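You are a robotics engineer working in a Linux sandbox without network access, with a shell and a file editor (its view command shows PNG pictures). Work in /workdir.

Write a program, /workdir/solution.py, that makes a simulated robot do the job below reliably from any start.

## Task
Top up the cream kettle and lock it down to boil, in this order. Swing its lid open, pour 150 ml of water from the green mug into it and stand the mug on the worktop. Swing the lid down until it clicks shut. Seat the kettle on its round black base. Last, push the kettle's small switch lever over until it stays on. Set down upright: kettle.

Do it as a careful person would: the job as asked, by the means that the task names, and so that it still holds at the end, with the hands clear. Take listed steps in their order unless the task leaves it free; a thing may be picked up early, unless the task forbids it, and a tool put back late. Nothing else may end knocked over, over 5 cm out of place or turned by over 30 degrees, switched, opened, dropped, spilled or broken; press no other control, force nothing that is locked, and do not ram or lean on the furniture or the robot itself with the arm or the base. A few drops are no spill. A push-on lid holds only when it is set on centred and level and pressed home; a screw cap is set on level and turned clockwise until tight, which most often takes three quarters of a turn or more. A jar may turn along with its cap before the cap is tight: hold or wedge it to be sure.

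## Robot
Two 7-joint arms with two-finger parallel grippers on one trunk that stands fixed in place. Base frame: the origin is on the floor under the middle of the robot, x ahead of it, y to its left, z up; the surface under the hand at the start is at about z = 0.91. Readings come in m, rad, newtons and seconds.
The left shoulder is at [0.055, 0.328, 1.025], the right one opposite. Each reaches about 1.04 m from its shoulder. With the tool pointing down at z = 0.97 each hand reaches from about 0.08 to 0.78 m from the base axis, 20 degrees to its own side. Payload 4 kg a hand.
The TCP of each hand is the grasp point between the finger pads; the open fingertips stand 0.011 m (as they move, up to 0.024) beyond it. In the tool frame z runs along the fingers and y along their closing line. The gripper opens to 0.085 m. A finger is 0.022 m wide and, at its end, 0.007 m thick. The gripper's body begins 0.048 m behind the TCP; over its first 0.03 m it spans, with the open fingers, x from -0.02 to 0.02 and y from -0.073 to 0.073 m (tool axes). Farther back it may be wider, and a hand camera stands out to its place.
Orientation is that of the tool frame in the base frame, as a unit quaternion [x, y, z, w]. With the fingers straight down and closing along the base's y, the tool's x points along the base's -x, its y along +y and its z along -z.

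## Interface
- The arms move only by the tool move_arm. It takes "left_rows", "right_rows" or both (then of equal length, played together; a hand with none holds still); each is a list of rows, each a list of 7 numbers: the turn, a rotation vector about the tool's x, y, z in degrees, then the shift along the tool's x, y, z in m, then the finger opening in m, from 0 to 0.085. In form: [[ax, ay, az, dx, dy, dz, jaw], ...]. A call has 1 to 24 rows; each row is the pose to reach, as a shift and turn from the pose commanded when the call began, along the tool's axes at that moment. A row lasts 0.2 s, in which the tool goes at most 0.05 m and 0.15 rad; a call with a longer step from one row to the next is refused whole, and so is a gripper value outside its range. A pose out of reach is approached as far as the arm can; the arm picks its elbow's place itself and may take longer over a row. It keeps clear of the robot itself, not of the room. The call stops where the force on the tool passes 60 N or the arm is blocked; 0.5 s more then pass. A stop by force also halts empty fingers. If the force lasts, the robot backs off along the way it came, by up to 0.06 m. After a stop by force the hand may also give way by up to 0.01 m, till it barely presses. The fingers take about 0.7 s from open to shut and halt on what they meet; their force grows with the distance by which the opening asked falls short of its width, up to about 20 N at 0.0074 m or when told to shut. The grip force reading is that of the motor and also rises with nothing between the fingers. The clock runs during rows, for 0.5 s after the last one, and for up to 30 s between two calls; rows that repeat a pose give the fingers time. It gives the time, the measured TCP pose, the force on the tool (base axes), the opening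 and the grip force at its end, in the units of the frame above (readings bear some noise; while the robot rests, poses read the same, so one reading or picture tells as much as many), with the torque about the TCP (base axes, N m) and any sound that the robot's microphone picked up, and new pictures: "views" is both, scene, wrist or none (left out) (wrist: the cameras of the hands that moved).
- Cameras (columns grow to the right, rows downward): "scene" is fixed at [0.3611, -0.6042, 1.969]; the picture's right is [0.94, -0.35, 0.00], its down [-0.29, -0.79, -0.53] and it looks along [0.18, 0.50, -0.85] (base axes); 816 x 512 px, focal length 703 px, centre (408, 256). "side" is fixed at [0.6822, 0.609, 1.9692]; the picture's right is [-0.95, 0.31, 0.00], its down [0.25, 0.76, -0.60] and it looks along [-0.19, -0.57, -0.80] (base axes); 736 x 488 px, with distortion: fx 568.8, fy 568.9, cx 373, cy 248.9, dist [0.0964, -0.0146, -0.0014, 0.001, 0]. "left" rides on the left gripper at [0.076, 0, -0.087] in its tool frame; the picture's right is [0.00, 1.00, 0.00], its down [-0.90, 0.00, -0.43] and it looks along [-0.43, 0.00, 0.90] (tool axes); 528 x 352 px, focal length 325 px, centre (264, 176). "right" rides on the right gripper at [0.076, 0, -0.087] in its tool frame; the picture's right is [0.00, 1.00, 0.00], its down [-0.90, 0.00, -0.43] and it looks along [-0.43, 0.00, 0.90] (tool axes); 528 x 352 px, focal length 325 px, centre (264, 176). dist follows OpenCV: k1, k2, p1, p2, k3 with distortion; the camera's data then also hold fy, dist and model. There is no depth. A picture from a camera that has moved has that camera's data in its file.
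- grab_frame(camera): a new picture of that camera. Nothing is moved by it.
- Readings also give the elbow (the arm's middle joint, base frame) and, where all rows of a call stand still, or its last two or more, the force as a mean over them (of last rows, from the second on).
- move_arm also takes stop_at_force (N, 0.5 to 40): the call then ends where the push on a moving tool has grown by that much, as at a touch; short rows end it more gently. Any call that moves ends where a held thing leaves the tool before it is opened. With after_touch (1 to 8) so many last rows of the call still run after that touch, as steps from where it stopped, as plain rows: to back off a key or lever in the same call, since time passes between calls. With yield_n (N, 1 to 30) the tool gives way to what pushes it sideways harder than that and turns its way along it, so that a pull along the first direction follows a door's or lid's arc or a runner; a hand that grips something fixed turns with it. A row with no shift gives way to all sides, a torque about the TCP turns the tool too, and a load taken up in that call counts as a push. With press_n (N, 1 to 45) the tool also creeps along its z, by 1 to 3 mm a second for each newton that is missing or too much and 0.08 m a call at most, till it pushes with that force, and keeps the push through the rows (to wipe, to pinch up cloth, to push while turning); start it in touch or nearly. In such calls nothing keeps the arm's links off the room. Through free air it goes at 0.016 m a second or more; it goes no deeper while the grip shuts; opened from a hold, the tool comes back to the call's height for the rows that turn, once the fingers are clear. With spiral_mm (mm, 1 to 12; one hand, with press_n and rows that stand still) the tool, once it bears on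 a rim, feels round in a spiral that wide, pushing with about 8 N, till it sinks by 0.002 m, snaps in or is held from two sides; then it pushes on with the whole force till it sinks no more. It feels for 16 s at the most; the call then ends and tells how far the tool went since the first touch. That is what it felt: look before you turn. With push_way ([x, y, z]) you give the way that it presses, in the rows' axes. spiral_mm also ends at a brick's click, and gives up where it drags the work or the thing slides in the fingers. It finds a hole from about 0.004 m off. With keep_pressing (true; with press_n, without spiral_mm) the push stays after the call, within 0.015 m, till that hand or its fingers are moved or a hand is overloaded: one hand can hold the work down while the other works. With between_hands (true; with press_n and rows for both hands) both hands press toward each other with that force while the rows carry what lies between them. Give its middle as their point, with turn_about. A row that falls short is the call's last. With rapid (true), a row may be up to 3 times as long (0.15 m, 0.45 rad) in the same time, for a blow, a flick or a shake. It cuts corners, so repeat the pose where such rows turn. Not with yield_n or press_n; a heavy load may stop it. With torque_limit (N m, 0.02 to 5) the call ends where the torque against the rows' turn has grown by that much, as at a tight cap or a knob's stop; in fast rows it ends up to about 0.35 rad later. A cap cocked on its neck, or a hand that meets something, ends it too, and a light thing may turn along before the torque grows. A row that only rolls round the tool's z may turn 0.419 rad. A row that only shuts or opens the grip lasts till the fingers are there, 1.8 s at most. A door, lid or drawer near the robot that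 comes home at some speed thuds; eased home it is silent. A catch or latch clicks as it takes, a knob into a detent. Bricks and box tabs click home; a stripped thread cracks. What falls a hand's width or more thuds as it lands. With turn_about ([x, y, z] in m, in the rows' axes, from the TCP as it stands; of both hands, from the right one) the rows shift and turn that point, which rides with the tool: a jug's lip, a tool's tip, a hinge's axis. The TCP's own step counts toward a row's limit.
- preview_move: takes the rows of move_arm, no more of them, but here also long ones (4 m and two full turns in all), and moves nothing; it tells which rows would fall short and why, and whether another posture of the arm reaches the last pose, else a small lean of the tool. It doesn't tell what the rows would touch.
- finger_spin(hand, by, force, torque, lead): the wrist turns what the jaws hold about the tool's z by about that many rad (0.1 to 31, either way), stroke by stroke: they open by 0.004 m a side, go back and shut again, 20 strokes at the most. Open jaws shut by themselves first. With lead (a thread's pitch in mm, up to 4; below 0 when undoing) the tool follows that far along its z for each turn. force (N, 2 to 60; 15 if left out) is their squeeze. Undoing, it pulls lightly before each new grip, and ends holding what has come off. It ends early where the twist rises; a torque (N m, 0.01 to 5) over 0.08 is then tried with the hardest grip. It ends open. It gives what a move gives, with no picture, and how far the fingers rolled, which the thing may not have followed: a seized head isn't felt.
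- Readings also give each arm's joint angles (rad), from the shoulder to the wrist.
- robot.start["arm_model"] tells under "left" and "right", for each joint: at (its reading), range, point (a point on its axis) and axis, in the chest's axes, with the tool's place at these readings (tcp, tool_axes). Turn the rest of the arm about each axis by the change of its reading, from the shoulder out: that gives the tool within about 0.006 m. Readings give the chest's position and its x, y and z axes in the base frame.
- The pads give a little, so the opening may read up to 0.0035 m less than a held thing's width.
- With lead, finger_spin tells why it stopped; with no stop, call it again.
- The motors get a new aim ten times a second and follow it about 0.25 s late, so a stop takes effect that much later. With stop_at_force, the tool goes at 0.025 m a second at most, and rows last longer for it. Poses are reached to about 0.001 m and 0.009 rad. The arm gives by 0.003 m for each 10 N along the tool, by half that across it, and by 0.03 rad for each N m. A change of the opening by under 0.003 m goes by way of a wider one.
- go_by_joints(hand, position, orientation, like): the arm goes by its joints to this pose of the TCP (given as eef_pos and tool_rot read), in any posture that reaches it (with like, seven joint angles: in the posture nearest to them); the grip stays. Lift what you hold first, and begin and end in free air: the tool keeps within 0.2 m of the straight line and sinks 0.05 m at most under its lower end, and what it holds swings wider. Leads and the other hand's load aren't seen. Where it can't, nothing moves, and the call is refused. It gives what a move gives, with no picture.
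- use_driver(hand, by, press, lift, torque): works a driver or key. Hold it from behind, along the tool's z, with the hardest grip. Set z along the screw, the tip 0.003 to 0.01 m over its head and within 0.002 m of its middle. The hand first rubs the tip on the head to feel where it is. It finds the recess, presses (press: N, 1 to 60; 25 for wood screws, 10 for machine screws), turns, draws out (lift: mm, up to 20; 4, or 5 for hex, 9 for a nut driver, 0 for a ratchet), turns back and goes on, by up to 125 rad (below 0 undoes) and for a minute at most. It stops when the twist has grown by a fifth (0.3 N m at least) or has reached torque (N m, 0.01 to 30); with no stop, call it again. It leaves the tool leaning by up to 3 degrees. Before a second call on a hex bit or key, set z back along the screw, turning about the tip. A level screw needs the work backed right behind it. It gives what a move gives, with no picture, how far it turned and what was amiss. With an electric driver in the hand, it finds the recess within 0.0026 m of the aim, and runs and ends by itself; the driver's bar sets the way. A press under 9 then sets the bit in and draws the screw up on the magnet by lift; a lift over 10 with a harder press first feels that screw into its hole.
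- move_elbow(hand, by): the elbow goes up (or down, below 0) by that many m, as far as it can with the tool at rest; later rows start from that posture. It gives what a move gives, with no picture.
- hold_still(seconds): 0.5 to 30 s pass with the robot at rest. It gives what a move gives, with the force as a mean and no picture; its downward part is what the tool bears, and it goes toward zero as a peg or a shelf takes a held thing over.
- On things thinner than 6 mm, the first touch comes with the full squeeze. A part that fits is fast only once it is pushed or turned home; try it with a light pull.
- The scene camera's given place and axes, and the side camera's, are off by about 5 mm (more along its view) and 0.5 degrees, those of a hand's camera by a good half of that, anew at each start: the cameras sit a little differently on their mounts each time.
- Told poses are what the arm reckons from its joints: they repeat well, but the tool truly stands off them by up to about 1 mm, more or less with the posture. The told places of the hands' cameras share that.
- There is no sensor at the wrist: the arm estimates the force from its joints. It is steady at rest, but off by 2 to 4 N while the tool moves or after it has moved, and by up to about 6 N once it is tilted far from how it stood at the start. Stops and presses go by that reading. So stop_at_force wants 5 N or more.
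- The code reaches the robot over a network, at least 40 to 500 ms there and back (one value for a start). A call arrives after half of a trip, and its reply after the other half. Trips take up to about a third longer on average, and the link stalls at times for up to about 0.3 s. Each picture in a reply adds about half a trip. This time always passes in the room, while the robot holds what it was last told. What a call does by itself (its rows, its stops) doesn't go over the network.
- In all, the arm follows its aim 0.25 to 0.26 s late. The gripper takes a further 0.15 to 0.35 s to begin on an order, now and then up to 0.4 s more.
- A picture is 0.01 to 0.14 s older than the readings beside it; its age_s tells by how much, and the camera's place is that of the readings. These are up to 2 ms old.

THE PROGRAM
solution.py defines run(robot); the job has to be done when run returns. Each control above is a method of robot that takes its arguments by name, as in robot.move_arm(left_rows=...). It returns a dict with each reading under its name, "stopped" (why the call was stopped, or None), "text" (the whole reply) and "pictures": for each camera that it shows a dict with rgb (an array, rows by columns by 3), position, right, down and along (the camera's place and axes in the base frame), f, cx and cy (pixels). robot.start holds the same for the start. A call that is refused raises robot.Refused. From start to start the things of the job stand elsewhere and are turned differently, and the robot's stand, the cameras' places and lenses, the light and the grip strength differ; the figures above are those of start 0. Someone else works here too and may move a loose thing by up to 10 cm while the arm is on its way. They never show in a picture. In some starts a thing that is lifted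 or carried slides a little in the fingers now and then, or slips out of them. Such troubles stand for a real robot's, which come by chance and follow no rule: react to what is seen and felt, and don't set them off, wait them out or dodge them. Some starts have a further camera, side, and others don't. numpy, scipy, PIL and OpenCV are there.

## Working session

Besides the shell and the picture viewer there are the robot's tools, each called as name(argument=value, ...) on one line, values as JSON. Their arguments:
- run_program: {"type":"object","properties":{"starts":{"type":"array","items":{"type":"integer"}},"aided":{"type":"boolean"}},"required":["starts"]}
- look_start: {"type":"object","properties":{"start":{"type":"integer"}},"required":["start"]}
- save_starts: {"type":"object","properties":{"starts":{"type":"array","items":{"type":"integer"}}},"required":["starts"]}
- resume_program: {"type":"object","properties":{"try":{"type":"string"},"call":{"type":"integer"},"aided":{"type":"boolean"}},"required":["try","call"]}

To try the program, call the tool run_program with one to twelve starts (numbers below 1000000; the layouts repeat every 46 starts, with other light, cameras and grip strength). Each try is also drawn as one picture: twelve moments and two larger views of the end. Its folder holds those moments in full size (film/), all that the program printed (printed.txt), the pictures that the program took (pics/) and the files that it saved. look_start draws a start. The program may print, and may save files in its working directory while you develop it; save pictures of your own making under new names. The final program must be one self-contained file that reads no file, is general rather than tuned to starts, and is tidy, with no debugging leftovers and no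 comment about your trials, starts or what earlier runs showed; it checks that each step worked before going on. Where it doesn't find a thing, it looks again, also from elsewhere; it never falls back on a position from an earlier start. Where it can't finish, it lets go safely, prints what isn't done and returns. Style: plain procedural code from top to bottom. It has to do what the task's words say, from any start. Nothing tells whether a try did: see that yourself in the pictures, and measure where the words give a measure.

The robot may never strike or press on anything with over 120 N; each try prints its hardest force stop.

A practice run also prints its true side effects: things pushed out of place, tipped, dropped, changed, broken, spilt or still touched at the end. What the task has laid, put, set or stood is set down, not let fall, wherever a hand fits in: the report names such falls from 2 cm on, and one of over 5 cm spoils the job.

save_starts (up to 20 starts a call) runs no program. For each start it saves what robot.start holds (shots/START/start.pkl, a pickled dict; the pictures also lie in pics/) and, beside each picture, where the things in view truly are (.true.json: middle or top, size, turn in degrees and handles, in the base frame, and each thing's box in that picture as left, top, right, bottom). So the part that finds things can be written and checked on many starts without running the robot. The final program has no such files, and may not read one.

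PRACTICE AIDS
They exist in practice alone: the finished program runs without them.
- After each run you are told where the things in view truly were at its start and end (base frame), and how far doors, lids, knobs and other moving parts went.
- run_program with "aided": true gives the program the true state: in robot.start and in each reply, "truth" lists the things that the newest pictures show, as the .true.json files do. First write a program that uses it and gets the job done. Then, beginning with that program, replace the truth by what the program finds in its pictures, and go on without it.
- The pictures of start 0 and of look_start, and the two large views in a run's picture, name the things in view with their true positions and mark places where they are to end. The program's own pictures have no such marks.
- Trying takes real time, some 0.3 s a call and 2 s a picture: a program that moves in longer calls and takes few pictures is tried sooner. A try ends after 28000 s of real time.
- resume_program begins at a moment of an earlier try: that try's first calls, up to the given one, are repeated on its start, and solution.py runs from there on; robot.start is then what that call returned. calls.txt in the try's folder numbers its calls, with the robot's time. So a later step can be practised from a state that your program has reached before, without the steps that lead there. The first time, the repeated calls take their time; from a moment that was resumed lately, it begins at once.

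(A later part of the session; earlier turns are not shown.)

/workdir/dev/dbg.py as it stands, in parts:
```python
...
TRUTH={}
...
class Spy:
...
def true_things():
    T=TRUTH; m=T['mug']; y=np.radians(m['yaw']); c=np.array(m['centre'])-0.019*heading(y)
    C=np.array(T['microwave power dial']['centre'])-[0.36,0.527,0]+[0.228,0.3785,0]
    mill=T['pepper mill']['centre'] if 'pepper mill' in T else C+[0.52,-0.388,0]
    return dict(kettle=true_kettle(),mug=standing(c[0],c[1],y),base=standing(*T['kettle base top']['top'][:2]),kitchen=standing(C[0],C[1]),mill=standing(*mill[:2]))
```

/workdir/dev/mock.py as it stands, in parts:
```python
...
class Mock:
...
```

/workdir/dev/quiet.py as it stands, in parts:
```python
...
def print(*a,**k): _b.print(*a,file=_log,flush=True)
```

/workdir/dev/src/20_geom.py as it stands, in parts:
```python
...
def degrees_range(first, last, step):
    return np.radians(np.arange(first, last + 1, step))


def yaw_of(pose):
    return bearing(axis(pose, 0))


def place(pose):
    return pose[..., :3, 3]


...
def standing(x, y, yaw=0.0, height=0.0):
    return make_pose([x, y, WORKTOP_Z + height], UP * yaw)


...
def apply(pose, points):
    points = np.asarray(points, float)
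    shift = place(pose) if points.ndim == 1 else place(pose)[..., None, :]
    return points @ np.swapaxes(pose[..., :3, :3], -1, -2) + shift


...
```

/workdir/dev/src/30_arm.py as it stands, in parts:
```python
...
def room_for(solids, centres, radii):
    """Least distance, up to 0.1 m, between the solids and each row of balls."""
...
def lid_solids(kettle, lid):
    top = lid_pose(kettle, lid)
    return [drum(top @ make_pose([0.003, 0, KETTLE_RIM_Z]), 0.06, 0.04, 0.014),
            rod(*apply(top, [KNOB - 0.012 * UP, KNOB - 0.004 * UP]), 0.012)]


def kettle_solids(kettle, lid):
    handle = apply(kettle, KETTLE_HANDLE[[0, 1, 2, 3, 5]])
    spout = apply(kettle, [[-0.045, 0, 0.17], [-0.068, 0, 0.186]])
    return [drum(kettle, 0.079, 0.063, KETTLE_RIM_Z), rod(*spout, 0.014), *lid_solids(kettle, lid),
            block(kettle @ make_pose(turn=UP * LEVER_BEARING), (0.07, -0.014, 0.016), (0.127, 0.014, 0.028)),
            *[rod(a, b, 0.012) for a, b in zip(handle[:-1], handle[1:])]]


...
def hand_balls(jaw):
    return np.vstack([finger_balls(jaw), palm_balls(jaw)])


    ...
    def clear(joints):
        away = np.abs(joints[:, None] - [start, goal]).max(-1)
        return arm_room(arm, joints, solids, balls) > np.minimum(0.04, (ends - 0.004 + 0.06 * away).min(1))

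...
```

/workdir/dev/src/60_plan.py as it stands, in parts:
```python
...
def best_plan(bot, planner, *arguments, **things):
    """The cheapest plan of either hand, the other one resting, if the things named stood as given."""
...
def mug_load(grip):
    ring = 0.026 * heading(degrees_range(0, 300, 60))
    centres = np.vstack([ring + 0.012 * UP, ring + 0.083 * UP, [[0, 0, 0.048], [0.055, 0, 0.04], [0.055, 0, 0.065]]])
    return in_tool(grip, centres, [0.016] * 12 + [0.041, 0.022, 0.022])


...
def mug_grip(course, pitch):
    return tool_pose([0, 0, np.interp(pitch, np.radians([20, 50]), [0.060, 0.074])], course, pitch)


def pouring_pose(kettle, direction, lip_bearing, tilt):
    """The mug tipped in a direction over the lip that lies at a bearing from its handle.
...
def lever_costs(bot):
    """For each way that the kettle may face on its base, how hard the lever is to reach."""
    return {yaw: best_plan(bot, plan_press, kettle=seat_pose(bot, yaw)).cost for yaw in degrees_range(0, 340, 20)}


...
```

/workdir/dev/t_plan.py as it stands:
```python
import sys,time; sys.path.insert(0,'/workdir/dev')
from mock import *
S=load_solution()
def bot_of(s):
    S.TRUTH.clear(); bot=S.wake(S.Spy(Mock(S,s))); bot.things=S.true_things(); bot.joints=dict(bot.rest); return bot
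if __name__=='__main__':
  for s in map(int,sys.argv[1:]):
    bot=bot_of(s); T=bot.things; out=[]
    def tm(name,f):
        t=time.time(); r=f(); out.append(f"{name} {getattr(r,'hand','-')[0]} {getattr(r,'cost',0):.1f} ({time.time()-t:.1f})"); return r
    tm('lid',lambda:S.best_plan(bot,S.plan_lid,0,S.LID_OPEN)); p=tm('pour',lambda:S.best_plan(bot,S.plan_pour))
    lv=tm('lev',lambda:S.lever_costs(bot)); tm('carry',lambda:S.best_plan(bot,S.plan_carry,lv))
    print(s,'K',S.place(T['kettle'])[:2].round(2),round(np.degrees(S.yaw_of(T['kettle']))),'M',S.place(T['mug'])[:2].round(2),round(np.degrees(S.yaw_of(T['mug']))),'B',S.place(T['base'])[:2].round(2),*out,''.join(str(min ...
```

```bash
cd /workdir; cat > dev/t_map.py <<'P'
from t_plan import *
ch=lambda p: (p.hand[0]+str(min(9,int(p.cost)))) if np.isfinite(p.cost) else '..'
for s in map(int,sys.argv[1:]):
    bot=bot_of(s); T=bot.things; lv=S.lever_costs(bot)
    print(s,'C',S.place(T['kitchen'])[:2].round(2),'M',S.place(T['mug'])[:2].round(2),round(np.degrees(S.yaw_of(T['mug']))),'B',S.place(T['base'])[:2].round(2))
    for x,y in[(0.5,-0.28),(0.5,-0.14),(0.6,-0.2),(0.58,-0.06)]:
        row=[]
        for yaw in range(60,331,30):
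            K=S.standing(x,y,np.radians(yaw)); l=S.best_plan(bot,S.plan_lid,0,S.LID_OPEN,kettle=K)
            row.append(ch(l)+(ch(S.best_plan(bot,S.plan_pour,kettle=K)))+ch(S.best_plan(bot,S.plan_carry,lv,kettle=K)))
        print(f'{x:.2f} {y:.2f}',*row,flush=True)
P
export OMP_NUM_THREADS=1; (python3 dev/t_map.py 0 8 20 23 > /tmp/a.txt &  python3 dev/t_map.py 4 16 26 32 > /tmp/b.txt; wait); echo "           60     90     120    150    180    210    240    270    300    330"; cat /tmp/a.txt /tmp/b.txt
```

```text
           60     90     120    150    180    210    240    270    300    330
0 C [0.23 0.38] M [0.37 0.14] -122 B [0.57 0.24]
0.50 -0.28 ....r3 r1.... r1.... r0..r3 r0..r3 r0..l2 r0l4l2 r0r4.. ..r3r2 ..r3r2
0.50 -0.14 l1.... l1..r4 l1.... r1.... r0..r2 r0l4r3 r0l4l2 r1l3.. r2r3.. ..r3r2
0.60 -0.20 ...... r1..r4 r0.... r0..r2 r0..l4 r0.... r0l4l2 r1..l2 ..r3r2 ..r3r3
0.58 -0.06 l1.... l1.... r1.... r1..r3 r0..r2 r0..r3 r0l4r3 r0l3l1 r1l3l2 ..r3r2
8 C [0.23 0.33] M [0.39 0.06] -153 B [0.74 0.22]
0.50 -0.28 ...... r1.... r1.... r0.... r0.... r0..l3 r0..l3 r0r4.. ..r3r4 ..r3r4
0.50 -0.14 l1.... l1.... l1.... r1.... r0.... r0.... r0..l3 r1l3.. r1l3.. ..r3r3
0.60 -0.20 ...... r1.... r0.... r0.... r0.... r0.... r0.... r1.... ..r3.. ..r3..
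0.58 -0.06 l2r2.. l2.... r1.... r1.... r0.... r0.... r0.... r0l3l3 r1l3l5 ..r3..
20 C [0.28 0.38] M [0.34 0.31] 11 B [0.54 0.05]
0.50 -0.28 ....r2 r1..l3 r1.... r0..r2 r0..l2 r0..l2 r0..l2 r0.... ....r2 ....r1
0.50 -0.14 l1..r2 l1..l2 l1.... r1..l4 r0..r2 r0..r3 r0..l2 r1.... r2.... ....r1
0.60 -0.20 ....r2 r1..l2 r0..l3 r0..r2 r0..r2 r0..l2 r0..l2 r1..l2 ....r2 ....r1
0.58 -0.06 l1..r4 l1..r2 r1..l3 r1..r3 r0..r1 r0..r3 r0..r2 r0..l1 r1..l2 ....r1
23 C [0.28 0.28] M [0.4  0.08] 165 B [0.72 0.19]
0.50 -0.28 ...... r1.... r1.... r0.... r0.... r0..r2 r0..l2 r0r4.. ..r3r2 ..r3r2
0.50 -0.14 l1.... l1.... l1.... r1.... r0.... r0.... r0..l2 r0l3.. r1l3.. ..r3r2
0.60 -0.20 ...... r1.... r0.... r0.... r0.... r0.... r0..l2 r1..l1 r2r3r2 ..r3r3
0.58 -0.06 l2r3.. l2.... r1.... r1.... r0.... r0.... r0..r2 r0l3l1 r1l3l2 ..r3r1
4 C [0.43 0.28] M [0.59 0.25] -121 B [0.83 0.06]
0.50 -0.28 ....l2 r1..l3 r1.... r0..l2 r0..l1 r0..l1 r0..l2 r0r4.. r1r3r2 ..r3r2
0.50 -0.14 l1..r2 l1..l2 l1.... r1.... r0..l2 r0..r3 r0..l2 r0l3.. r1l3.. ..l3r2
0.60 -0.20 ....r2 r1..l2 r0..l3 r0..r2 r0..r2 r0..l1 r0..l1 r1..l1 r1r3r2 ..r3r2
0.58 -0.06 l2..r4 l2..r2 r1..l2 r1..r3 r0..r1 r0..r2 r0..r1 r0l3l1 r1l3l1 ..l3r2
16 C [0.23 0.38] M [0.27 0.1 ] 42 B [0.51 0.29]
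0.50 -0.28 ....r5 r1.... r1.... r0..r3 r0..r2 r0.... r0..l2 r0.... ....r2 ....r1
0.50 -0.14 l1.... l1..r3 l1.... r1.... r0..r2 r0..r3 r0..l2 r1l3.. r2l3.. ..l3r1
0.60 -0.20 ...... r1..r3 r0..l5 r0..r2 r0..l3 r0.... r0..l2 r1..l2 ....r2 ....r2
0.58 -0.06 l1r4.. l1.... r1.... r1..r3 r0..r2 r0..r3 r0.... r0l3l1 r1l3l2 ..l3r2
26 C [0.28 0.38] M [0.32 0.31] 1 B [0.61 0.29]
0.50 -0.28 ....r3 r1.... r1.... r0..r3 r0..l2 r0..l2 r0..l2 r0.... ....r2 ....r1
0.50 -0.14 l1..r3 l1..r3 l1.... r1..l5 r0..r2 r0..r3 r0..l2 r1.... r2.... ....r1
0.60 -0.20 ....r2 r1..r3 r0..l4 r0..r2 r0..r2 r0..l2 r0..l1 r1..l2 ....r2 ....r2
0.58 -0.06 l1..r5 l1..r2 r1.... r1..r3 r0..r2 r0..r3 r0..r1 r0..l1 r1..l2 ....r1
32 C [0.33 0.33] M [0.57 0.09] 106 B [0.78 0.1 ]
0.50 -0.28 ...... r1.... r1.... r0.... r0.... r0.... r0l3.. r0r3.. r2r3.. ..r2..
0.50 -0.14 l1.... l1.... l1.... r1.... r0.... r0.... r0.... r0l2.. r1l2.. ..l2..
0.60 -0.20 ...... r1.... r0.... r0.... r0.... r0.... r0l3.. r1r3.. ..r2.. ..r2..
0.58 -0.06 l2.... l2.... r1.... r1.... r0.... r0.... r0.... r0l2.. r1l2.. ..l3..
```

```bash
cd /workdir; python3 - <<'P'
import sys; sys.path.insert(0,'/workdir/dev')
from t_plan import *
K=S.standing(0,0,0); so=S.kettle_solids(K,S.LID_OPEN); L=np.arange(-180,180,15)
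print('lid-dir   ',*[f'{l:4d}' for l in L])
for pitch in(20,35,50):
  for side in(-70,-55,-40,-20,0):
    row=[]
    for l in L:
        P=np.array([S.pouring_pose(K,-np.radians(l),np.radians(side),t)@S.mug_grip(0,np.radians(pitch)) for t in S.degrees_range(0,78,6)]); b=S.hand_balls(0.08)
        row.append(S.room_for(so,S.apply(P,b[:,:3]),b[:,3]).min())
    print(f'p{pitch} s{side:4d} ',*[f'{r*1000:4.0f}' for r in row])
for hd in(70,90,120,150,180):
    row=[]
    for l in L:
        P=np.array([S.pouring_pose(K,-np.radians(l),-np.radians(hd),t) for t in S.degrees_range(0,78,6)]); b=S.mug_load(np.eye(4))
        row.append(S.room_for(S.lid_solids(K,S.LID_OPEN),S.apply(P,b[:,:3]),b[:,3]).min())
    print(f'handle{hd:4d}',*[f'{r*1000:4.0f}' for r in row])
P
```

```text
lid-dir    -180 -165 -150 -135 -120 -105  -90  -75  -60  -45  -30  -15    0   15   30   45   60   75   90  105  120  135  150  165
p20 s -70   -14  -13  -24  -28  -28  -27  -30  -26  -30  -22  -10    3    5    5    5    5    5    5    5    2  -11  -14  -17  -18
p20 s -55   -14  -12  -20  -26  -27  -25  -26  -24  -30  -19   -6   10   10   10   10   10   10   10    5   -9  -14  -18  -17  -17
p20 s -40   -15  -10  -20  -25  -26  -28  -26  -26  -24  -13   -2   16   17   17   17   17   17    8   -2  -14  -17  -16  -17  -17
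p20 s -20   -13  -14  -19  -24  -22  -26  -21  -21  -18   -8    7   22   23   28   27   15    3   -7  -15  -19  -20  -18  -20  -17
p20 s   0   -12  -17  -19  -23  -20  -20  -21  -21  -11    2   18   25   24   25   18    2  -11  -21  -21  -20  -20  -23  -19  -17
p35 s -70   -12  -10   -6  -19  -27  -30  -27  -32  -29  -31  -25  -12   -2    7    7    7    7    7    7    3   -9  -13  -13  -13
p35 s -55   -13  -10   -7  -19  -25  -30  -28  -26  -27  -31  -22  -11    1   12   12   12   12   12    5   -7  -14  -16  -15  -16
p35 s -40   -13   -9  -10  -19  -24  -26  -30  -30  -31  -26  -18   -8    4   14   19   16   10    5   -2  -13  -18  -16  -16  -18
p35 s -20   -10   -6  -16  -21  -23  -20  -25  -20  -24  -16  -11   -2    6   10   10    1   -8  -13  -17  -17  -19  -19  -18  -17
p35 s   0    -6  -12  -18  -19  -21  -22  -21  -23  -19  -10   -3    4    7    4   -3  -10  -19  -23  -21  -22  -21  -19  -18  -12
p50 s -70   -12  -10   -1    3   -8  -20  -27  -29  -29  -30  -31  -29  -18   -5    8    8    8    8    8    4   -7  -12  -14  -14
p50 s -55   -12   -7   -1    1  -11  -20  -26  -29  -26  -28  -30  -28  -17   -7    4   13   12   12    5   -6  -13  -16  -16  -14
p50 s -40   -11   -8    4  -10  -19  -23  -23  -30  -28  -27  -29  -26  -17   -9   -1    1   -2   -3   -2  -12  -17  -17  -17  -14
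p50 s -20   -10    1  -11  -16  -21  -23  -19  -25  -26  -28  -27  -23  -16  -14  -10  -12  -17  -19  -18  -17  -17  -17  -18  -15
p50 s   0     1   -8  -14  -17  -20  -22  -21  -20  -22  -20  -20  -19  -15  -19  -20  -20  -22  -20  -21  -22  -20  -17  -14   -8
handle  70  -35  -33  -29  -23  -19   -7    3   10   13   17   22   28   30   20    7   -6  -16  -24  -28  -29  -29  -29  -29  -33
handle  90  -35  -33  -29  -23  -20   -7    1    9   12   16   21   28   33   28   17    2  -10  -22  -29  -29  -32  -28  -29  -33
handle 120  -35  -33  -29  -23  -19   -5    4    9   14   18   22   28   30   28   21    8   -5  -15  -24  -28  -29  -31  -29  -33
handle 150  -35  -33  -29  -23  -20   -7    1    9   12   16   21   28   33   28   21   16   12    2   -6  -17  -22  -24  -29  -33
handle 180  -35  -33  -29  -23  -19   -5    4    9   14   18   22   28   30   28   22   18   14    9    4   -5  -19  -23  -29  -33
```

```bash
cd /workdir; cat > dev/t_slide.py <<'P'
from t_plan import *
ch=lambda p: (p.hand[0]+str(min(9,int(p.cost)))) if np.isfinite(p.cost) else '..'
bot=bot_of(1); T=bot.things; del T['mug'],T['base']; G=S.standing(0.55,-0.12,np.radians(265)); T['kitchen']=S.standing(0.40,0.33)
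print('         ',*[f'{y:4d}' for y in range(0,360,20)]); t=time.time(); n=0
for x in(0.4,0.5,0.6,0.7,0.76,0.82):
    for y in[(-0.37,-0.22),(-0.1,-0.02)][int(sys.argv[1])]:
        row=[]
        for yaw in range(0,360,20):
            K=S.standing(x,y,np.radians(yaw)); row.append(ch(S.best_plan(bot,S.plan_slide,K,kettle=K))+ch(S.best_plan(bot,S.plan_slide,G,kettle=K))); n+=2
        print(f'{x:.2f} {y:.2f}',*row,flush=True)
print((time.time()-t)/n)
P
export OMP_NUM_THREADS=1; (python3 dev/t_slide.py 0 > /tmp/a.txt &  python3 dev/t_slide.py 1 > /tmp/b.txt; wait); sort /tmp/a.txt /tmp/b.txt | uniq
python3 - <<'P'
import sys; sys.path.insert(0,'/workdir/dev')
from t_plan import *
for s in range(36):
    S.TRUTH.clear(); S.Spy(Mock(S,s)); T=S.true_things(); K=T['kettle']; C=S.place(T['kitchen'])
    print(s,C[:2].round(2),(S.place(K)-C)[:2].round(2),round(np.degrees(S.yaw_of(K))),S.apply(K,[0.125,0,0])[:2].round(2),end=' | ' if s%3<2 else '\n')
P
```

```text
             0   20   40   60   80  100  120  140  160  180  200  220  240  260  280  300  320  340
0.08273846242162916
0.08912832207149929
0.40 -0.02 r0r1 l0r1 l0r1 l0r1 l0r2 l0r2 l0r2 l0.. l0r2 r0r1 r0r0 r0r0 r0r0 r0r0 r0r0 r0r0 r0r1 r0r1
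0.40 -0.10 r0r1 r0r1 r0r1 l0r1 l0r2 l0r2 l0r2 l0r2 l0r1 r0r1 r0r0 r0r0 r0r0 r0r0 r0r0 r0r0 r0r1 r0r1
0.40 -0.22 r0r1 r0r1 r0r1 l0r2 l0r2 l0r2 l0r2 r0r1 l0r1 r0r1 r0r0 r0r0 r0r0 r0r0 r0r0 r0r1 r0r1 r0r1
0.40 -0.37 r0r1 r0r2 r0r2 r0r2 r0r2 l0r1 l0r1 r0r1 r0r1 r0r0 r0r0 r0r0 r0r0 r0r0 r0r1 r0r1 r0r1 r0r1
0.50 -0.02 r0r1 l1r1 l0.. l0.. l0.. l0.. l0r5 l0l3 l0l3 r0r1 l0r0 r0r0 r0r0 r0r0 r0r0 r0r0 r0r1 r0r1
0.50 -0.10 r0r1 l1r1 l0r2 l0r2 l0r2 l0.. l0r3 l0l3 r0r1 r0r1 r0r0 r0r0 r0r0 r0r0 r0r0 r0r0 r0r1 r0r1
0.50 -0.22 r0r1 r0r1 r0r1 l0r2 l0r2 l0r2 l0r3 l0r1 r0r1 r0r0 r0r0 r0r0 r0r0 r0r0 r0r0 r0r1 r0r1 r0r1
0.50 -0.37 r0r1 r0r1 r0r2 r0r2 r0r2 r0r2 l0r1 r0r1 r0r0 r0r0 r0r0 r0r0 r0r0 r0r0 r0r1 r0r1 r0r1 r0r1
0.60 -0.02 r1r2 l1.. l1.. l1.. l0.. l0.. l0.. l0r3 l0r1 r0r1 r0r1 r0r0 r0r0 r0r0 r0r0 r0r1 r1r1 r1r2
0.60 -0.10 r1r2 l1.. l1.. l1.. l1.. l0.. l0r3 l0.. l0r1 r0r1 r0r1 r0r0 r0r0 r0r0 r0r0 r0r1 r0r1 r1r1
0.60 -0.22 r1r2 l1.. r1.. l0.. l0.. r0r3 l0r4 l0r2 r0r1 r0r0 r0r0 r0r0 r0r0 r0r0 r0r0 r0r1 r0r1 r1r1
0.60 -0.37 r1.. r1.. r0.. r0.. r0.. r0r3 r0r1 r0r1 r0r0 r0r0 r0r0 r0r0 r0r0 r0r0 r0r1 r0r1 r1r1 r1r1
0.70 -0.02 .... .... .... .... .... .... .... .... .... .... .... .... .... .... .... .... .... ....
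0.70 -0.10 .... .... .... .... .... .... .... .... .... .... .... .... .... .... .... .... .... ....
0.70 -0.22 .... .... r2.. r2.. r1.. r1.. l1r3 l1r2 r0r1 r0r0 r0r0 r0r0 r0r0 r0r0 r0r1 r1r1 r1r1 r1r2
0.70 -0.37 .... r1.. r1.. r1.. r0.. r0r2 r0r1 r0r1 r0r1 r0r0 r0r0 r0r0 r0r0 r0r1 r0r1 r1r1 r1r1 ....
0.76 -0.02 .... .... .... .... .... .... .... .... .... .... .... .... .... .... .... .... .... ....
0.76 -0.10 .... .... .... .... .... .... .... .... .... .... .... .... .... .... .... .... .... ....
0.76 -0.22 .... .... .... .... .... r1.. r2.. .... r1r1 r0r1 r0r1 r0r0 r0r1 r1r1 r1r1 r1r1 r1r1 ....
0.76 -0.37 .... .... r1.. r1.. r0.. r0.. r0r2 r0r1 r0r0 r0r0 r0r0 r0r0 r0r0 r0r1 r1r1 r1r1 r1r2 ....
0.82 -0.02 .... .... .... .... .... .... .... .... .... .... .... .... .... .... .... .... .... ....
0.82 -0.10 .... .... .... .... .... .... .... .... .... .... .... .... .... .... .... .... .... ....
0.82 -0.22 .... .... .... .... .... .... r2.. r2.. .... r1r1 r0r1 r0r1 r1r1 r1r1 r1r1 r1r2 .... ....
0.82 -0.37 .... .... .... r1.. r1.. r0.. r0r2 r0r1 r0r0 r0r0 r0r0 r0r0 r0r0 r0r1 r1r1 r1r1 .... ....
0 [0.23 0.38] [ 0.37 -0.53] -172 [ 0.48 -0.17] | 1 [0.28 0.33] [ 0.53 -0.62] -172 [ 0.68 -0.31] | 2 [0.33 0.28] [ 0.44 -0.66] 58 [ 0.84 -0.28]
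3 [0.38 0.33] [ 0.11 -0.47] -86 [ 0.5  -0.26] | 4 [0.43 0.28] [ 0.09 -0.53] 66 [ 0.57 -0.13] | 5 [0.28 0.33] [ 0.28 -0.56] -149 [ 0.45 -0.29]
6 [0.28 0.38] [ 0.21 -0.62] 111 [ 0.44 -0.12] | 7 [0.28 0.28] [ 0.21 -0.59] -110 [ 0.44 -0.43] | 8 [0.23 0.33] [ 0.28 -0.66] 91 [ 0.5  -0.21]
9 [0.28 0.33] [ 0.29 -0.64] -178 [ 0.44 -0.31] | 10 [0.33 0.38] [ 0.28 -0.48] 74 [0.64 0.02] | 11 [0.23 0.33] [ 0.29 -0.69] 91 [ 0.52 -0.24]
12 [0.38 0.33] [ 0.15 -0.46] -79 [ 0.55 -0.26] | 13 [0.28 0.28] [ 0.35 -0.55] -111 [ 0.58 -0.39] | 14 [0.28 0.33] [ 0.28 -0.6 ] -47 [ 0.65 -0.36]
15 [0.33 0.33] [ 0.26 -0.57] 60 [ 0.65 -0.13] | 16 [0.23 0.38] [ 0.35 -0.59] 130 [ 0.5  -0.12] | 17 [0.43 0.28] [ 0.2  -0.45] 164 [ 0.5  -0.14]
18 [0.28 0.33] [ 0.53 -0.57] 171 [ 0.68 -0.23] | 19 [0.38 0.33] [ 0.13 -0.64] 51 [ 0.59 -0.22] | 20 [0.28 0.38] [ 0.42 -0.6 ] 156 [ 0.59 -0.17]
21 [0.28 0.33] [ 0.53 -0.54] -115 [ 0.76 -0.33] | 22 [0.33 0.33] [ 0.46 -0.69] 120 [ 0.73 -0.25] | 23 [0.28 0.28] [ 0.22 -0.5 ] 70 [ 0.54 -0.1 ]
24 [0.28 0.28] [ 0.22 -0.53] 27 [ 0.61 -0.2 ] | 25 [0.38 0.33] [ 0.12 -0.54] -67 [ 0.55 -0.33] | 26 [0.28 0.38] [ 0.35 -0.55] 99 [ 0.61 -0.05]
27 [0.28 0.33] [ 0.28 -0.62] -62 [ 0.62 -0.4 ] | 28 [0.28 0.33] [ 0.42 -0.62] 31 [ 0.81 -0.23] | 29 [0.28 0.38] [ 0.32 -0.39] -10 [ 0.72 -0.04]
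30 [0.23 0.33] [ 0.41 -0.63] -118 [ 0.58 -0.41] | 31 [0.43 0.28] [ 0.17 -0.47] 161 [ 0.48 -0.15] | 32 [0.33 0.33] [ 0.13 -0.61] 132 [ 0.37 -0.19]
33 [0.33 0.38] [ 0.15 -0.55] -22 [ 0.6  -0.22] | 34 [0.33 0.28] [ 0.16 -0.58] -76 [ 0.52 -0.43] | 35 [0.23 0.28] [ 0.16 -0.63] 56 [ 0.46 -0.25]
```

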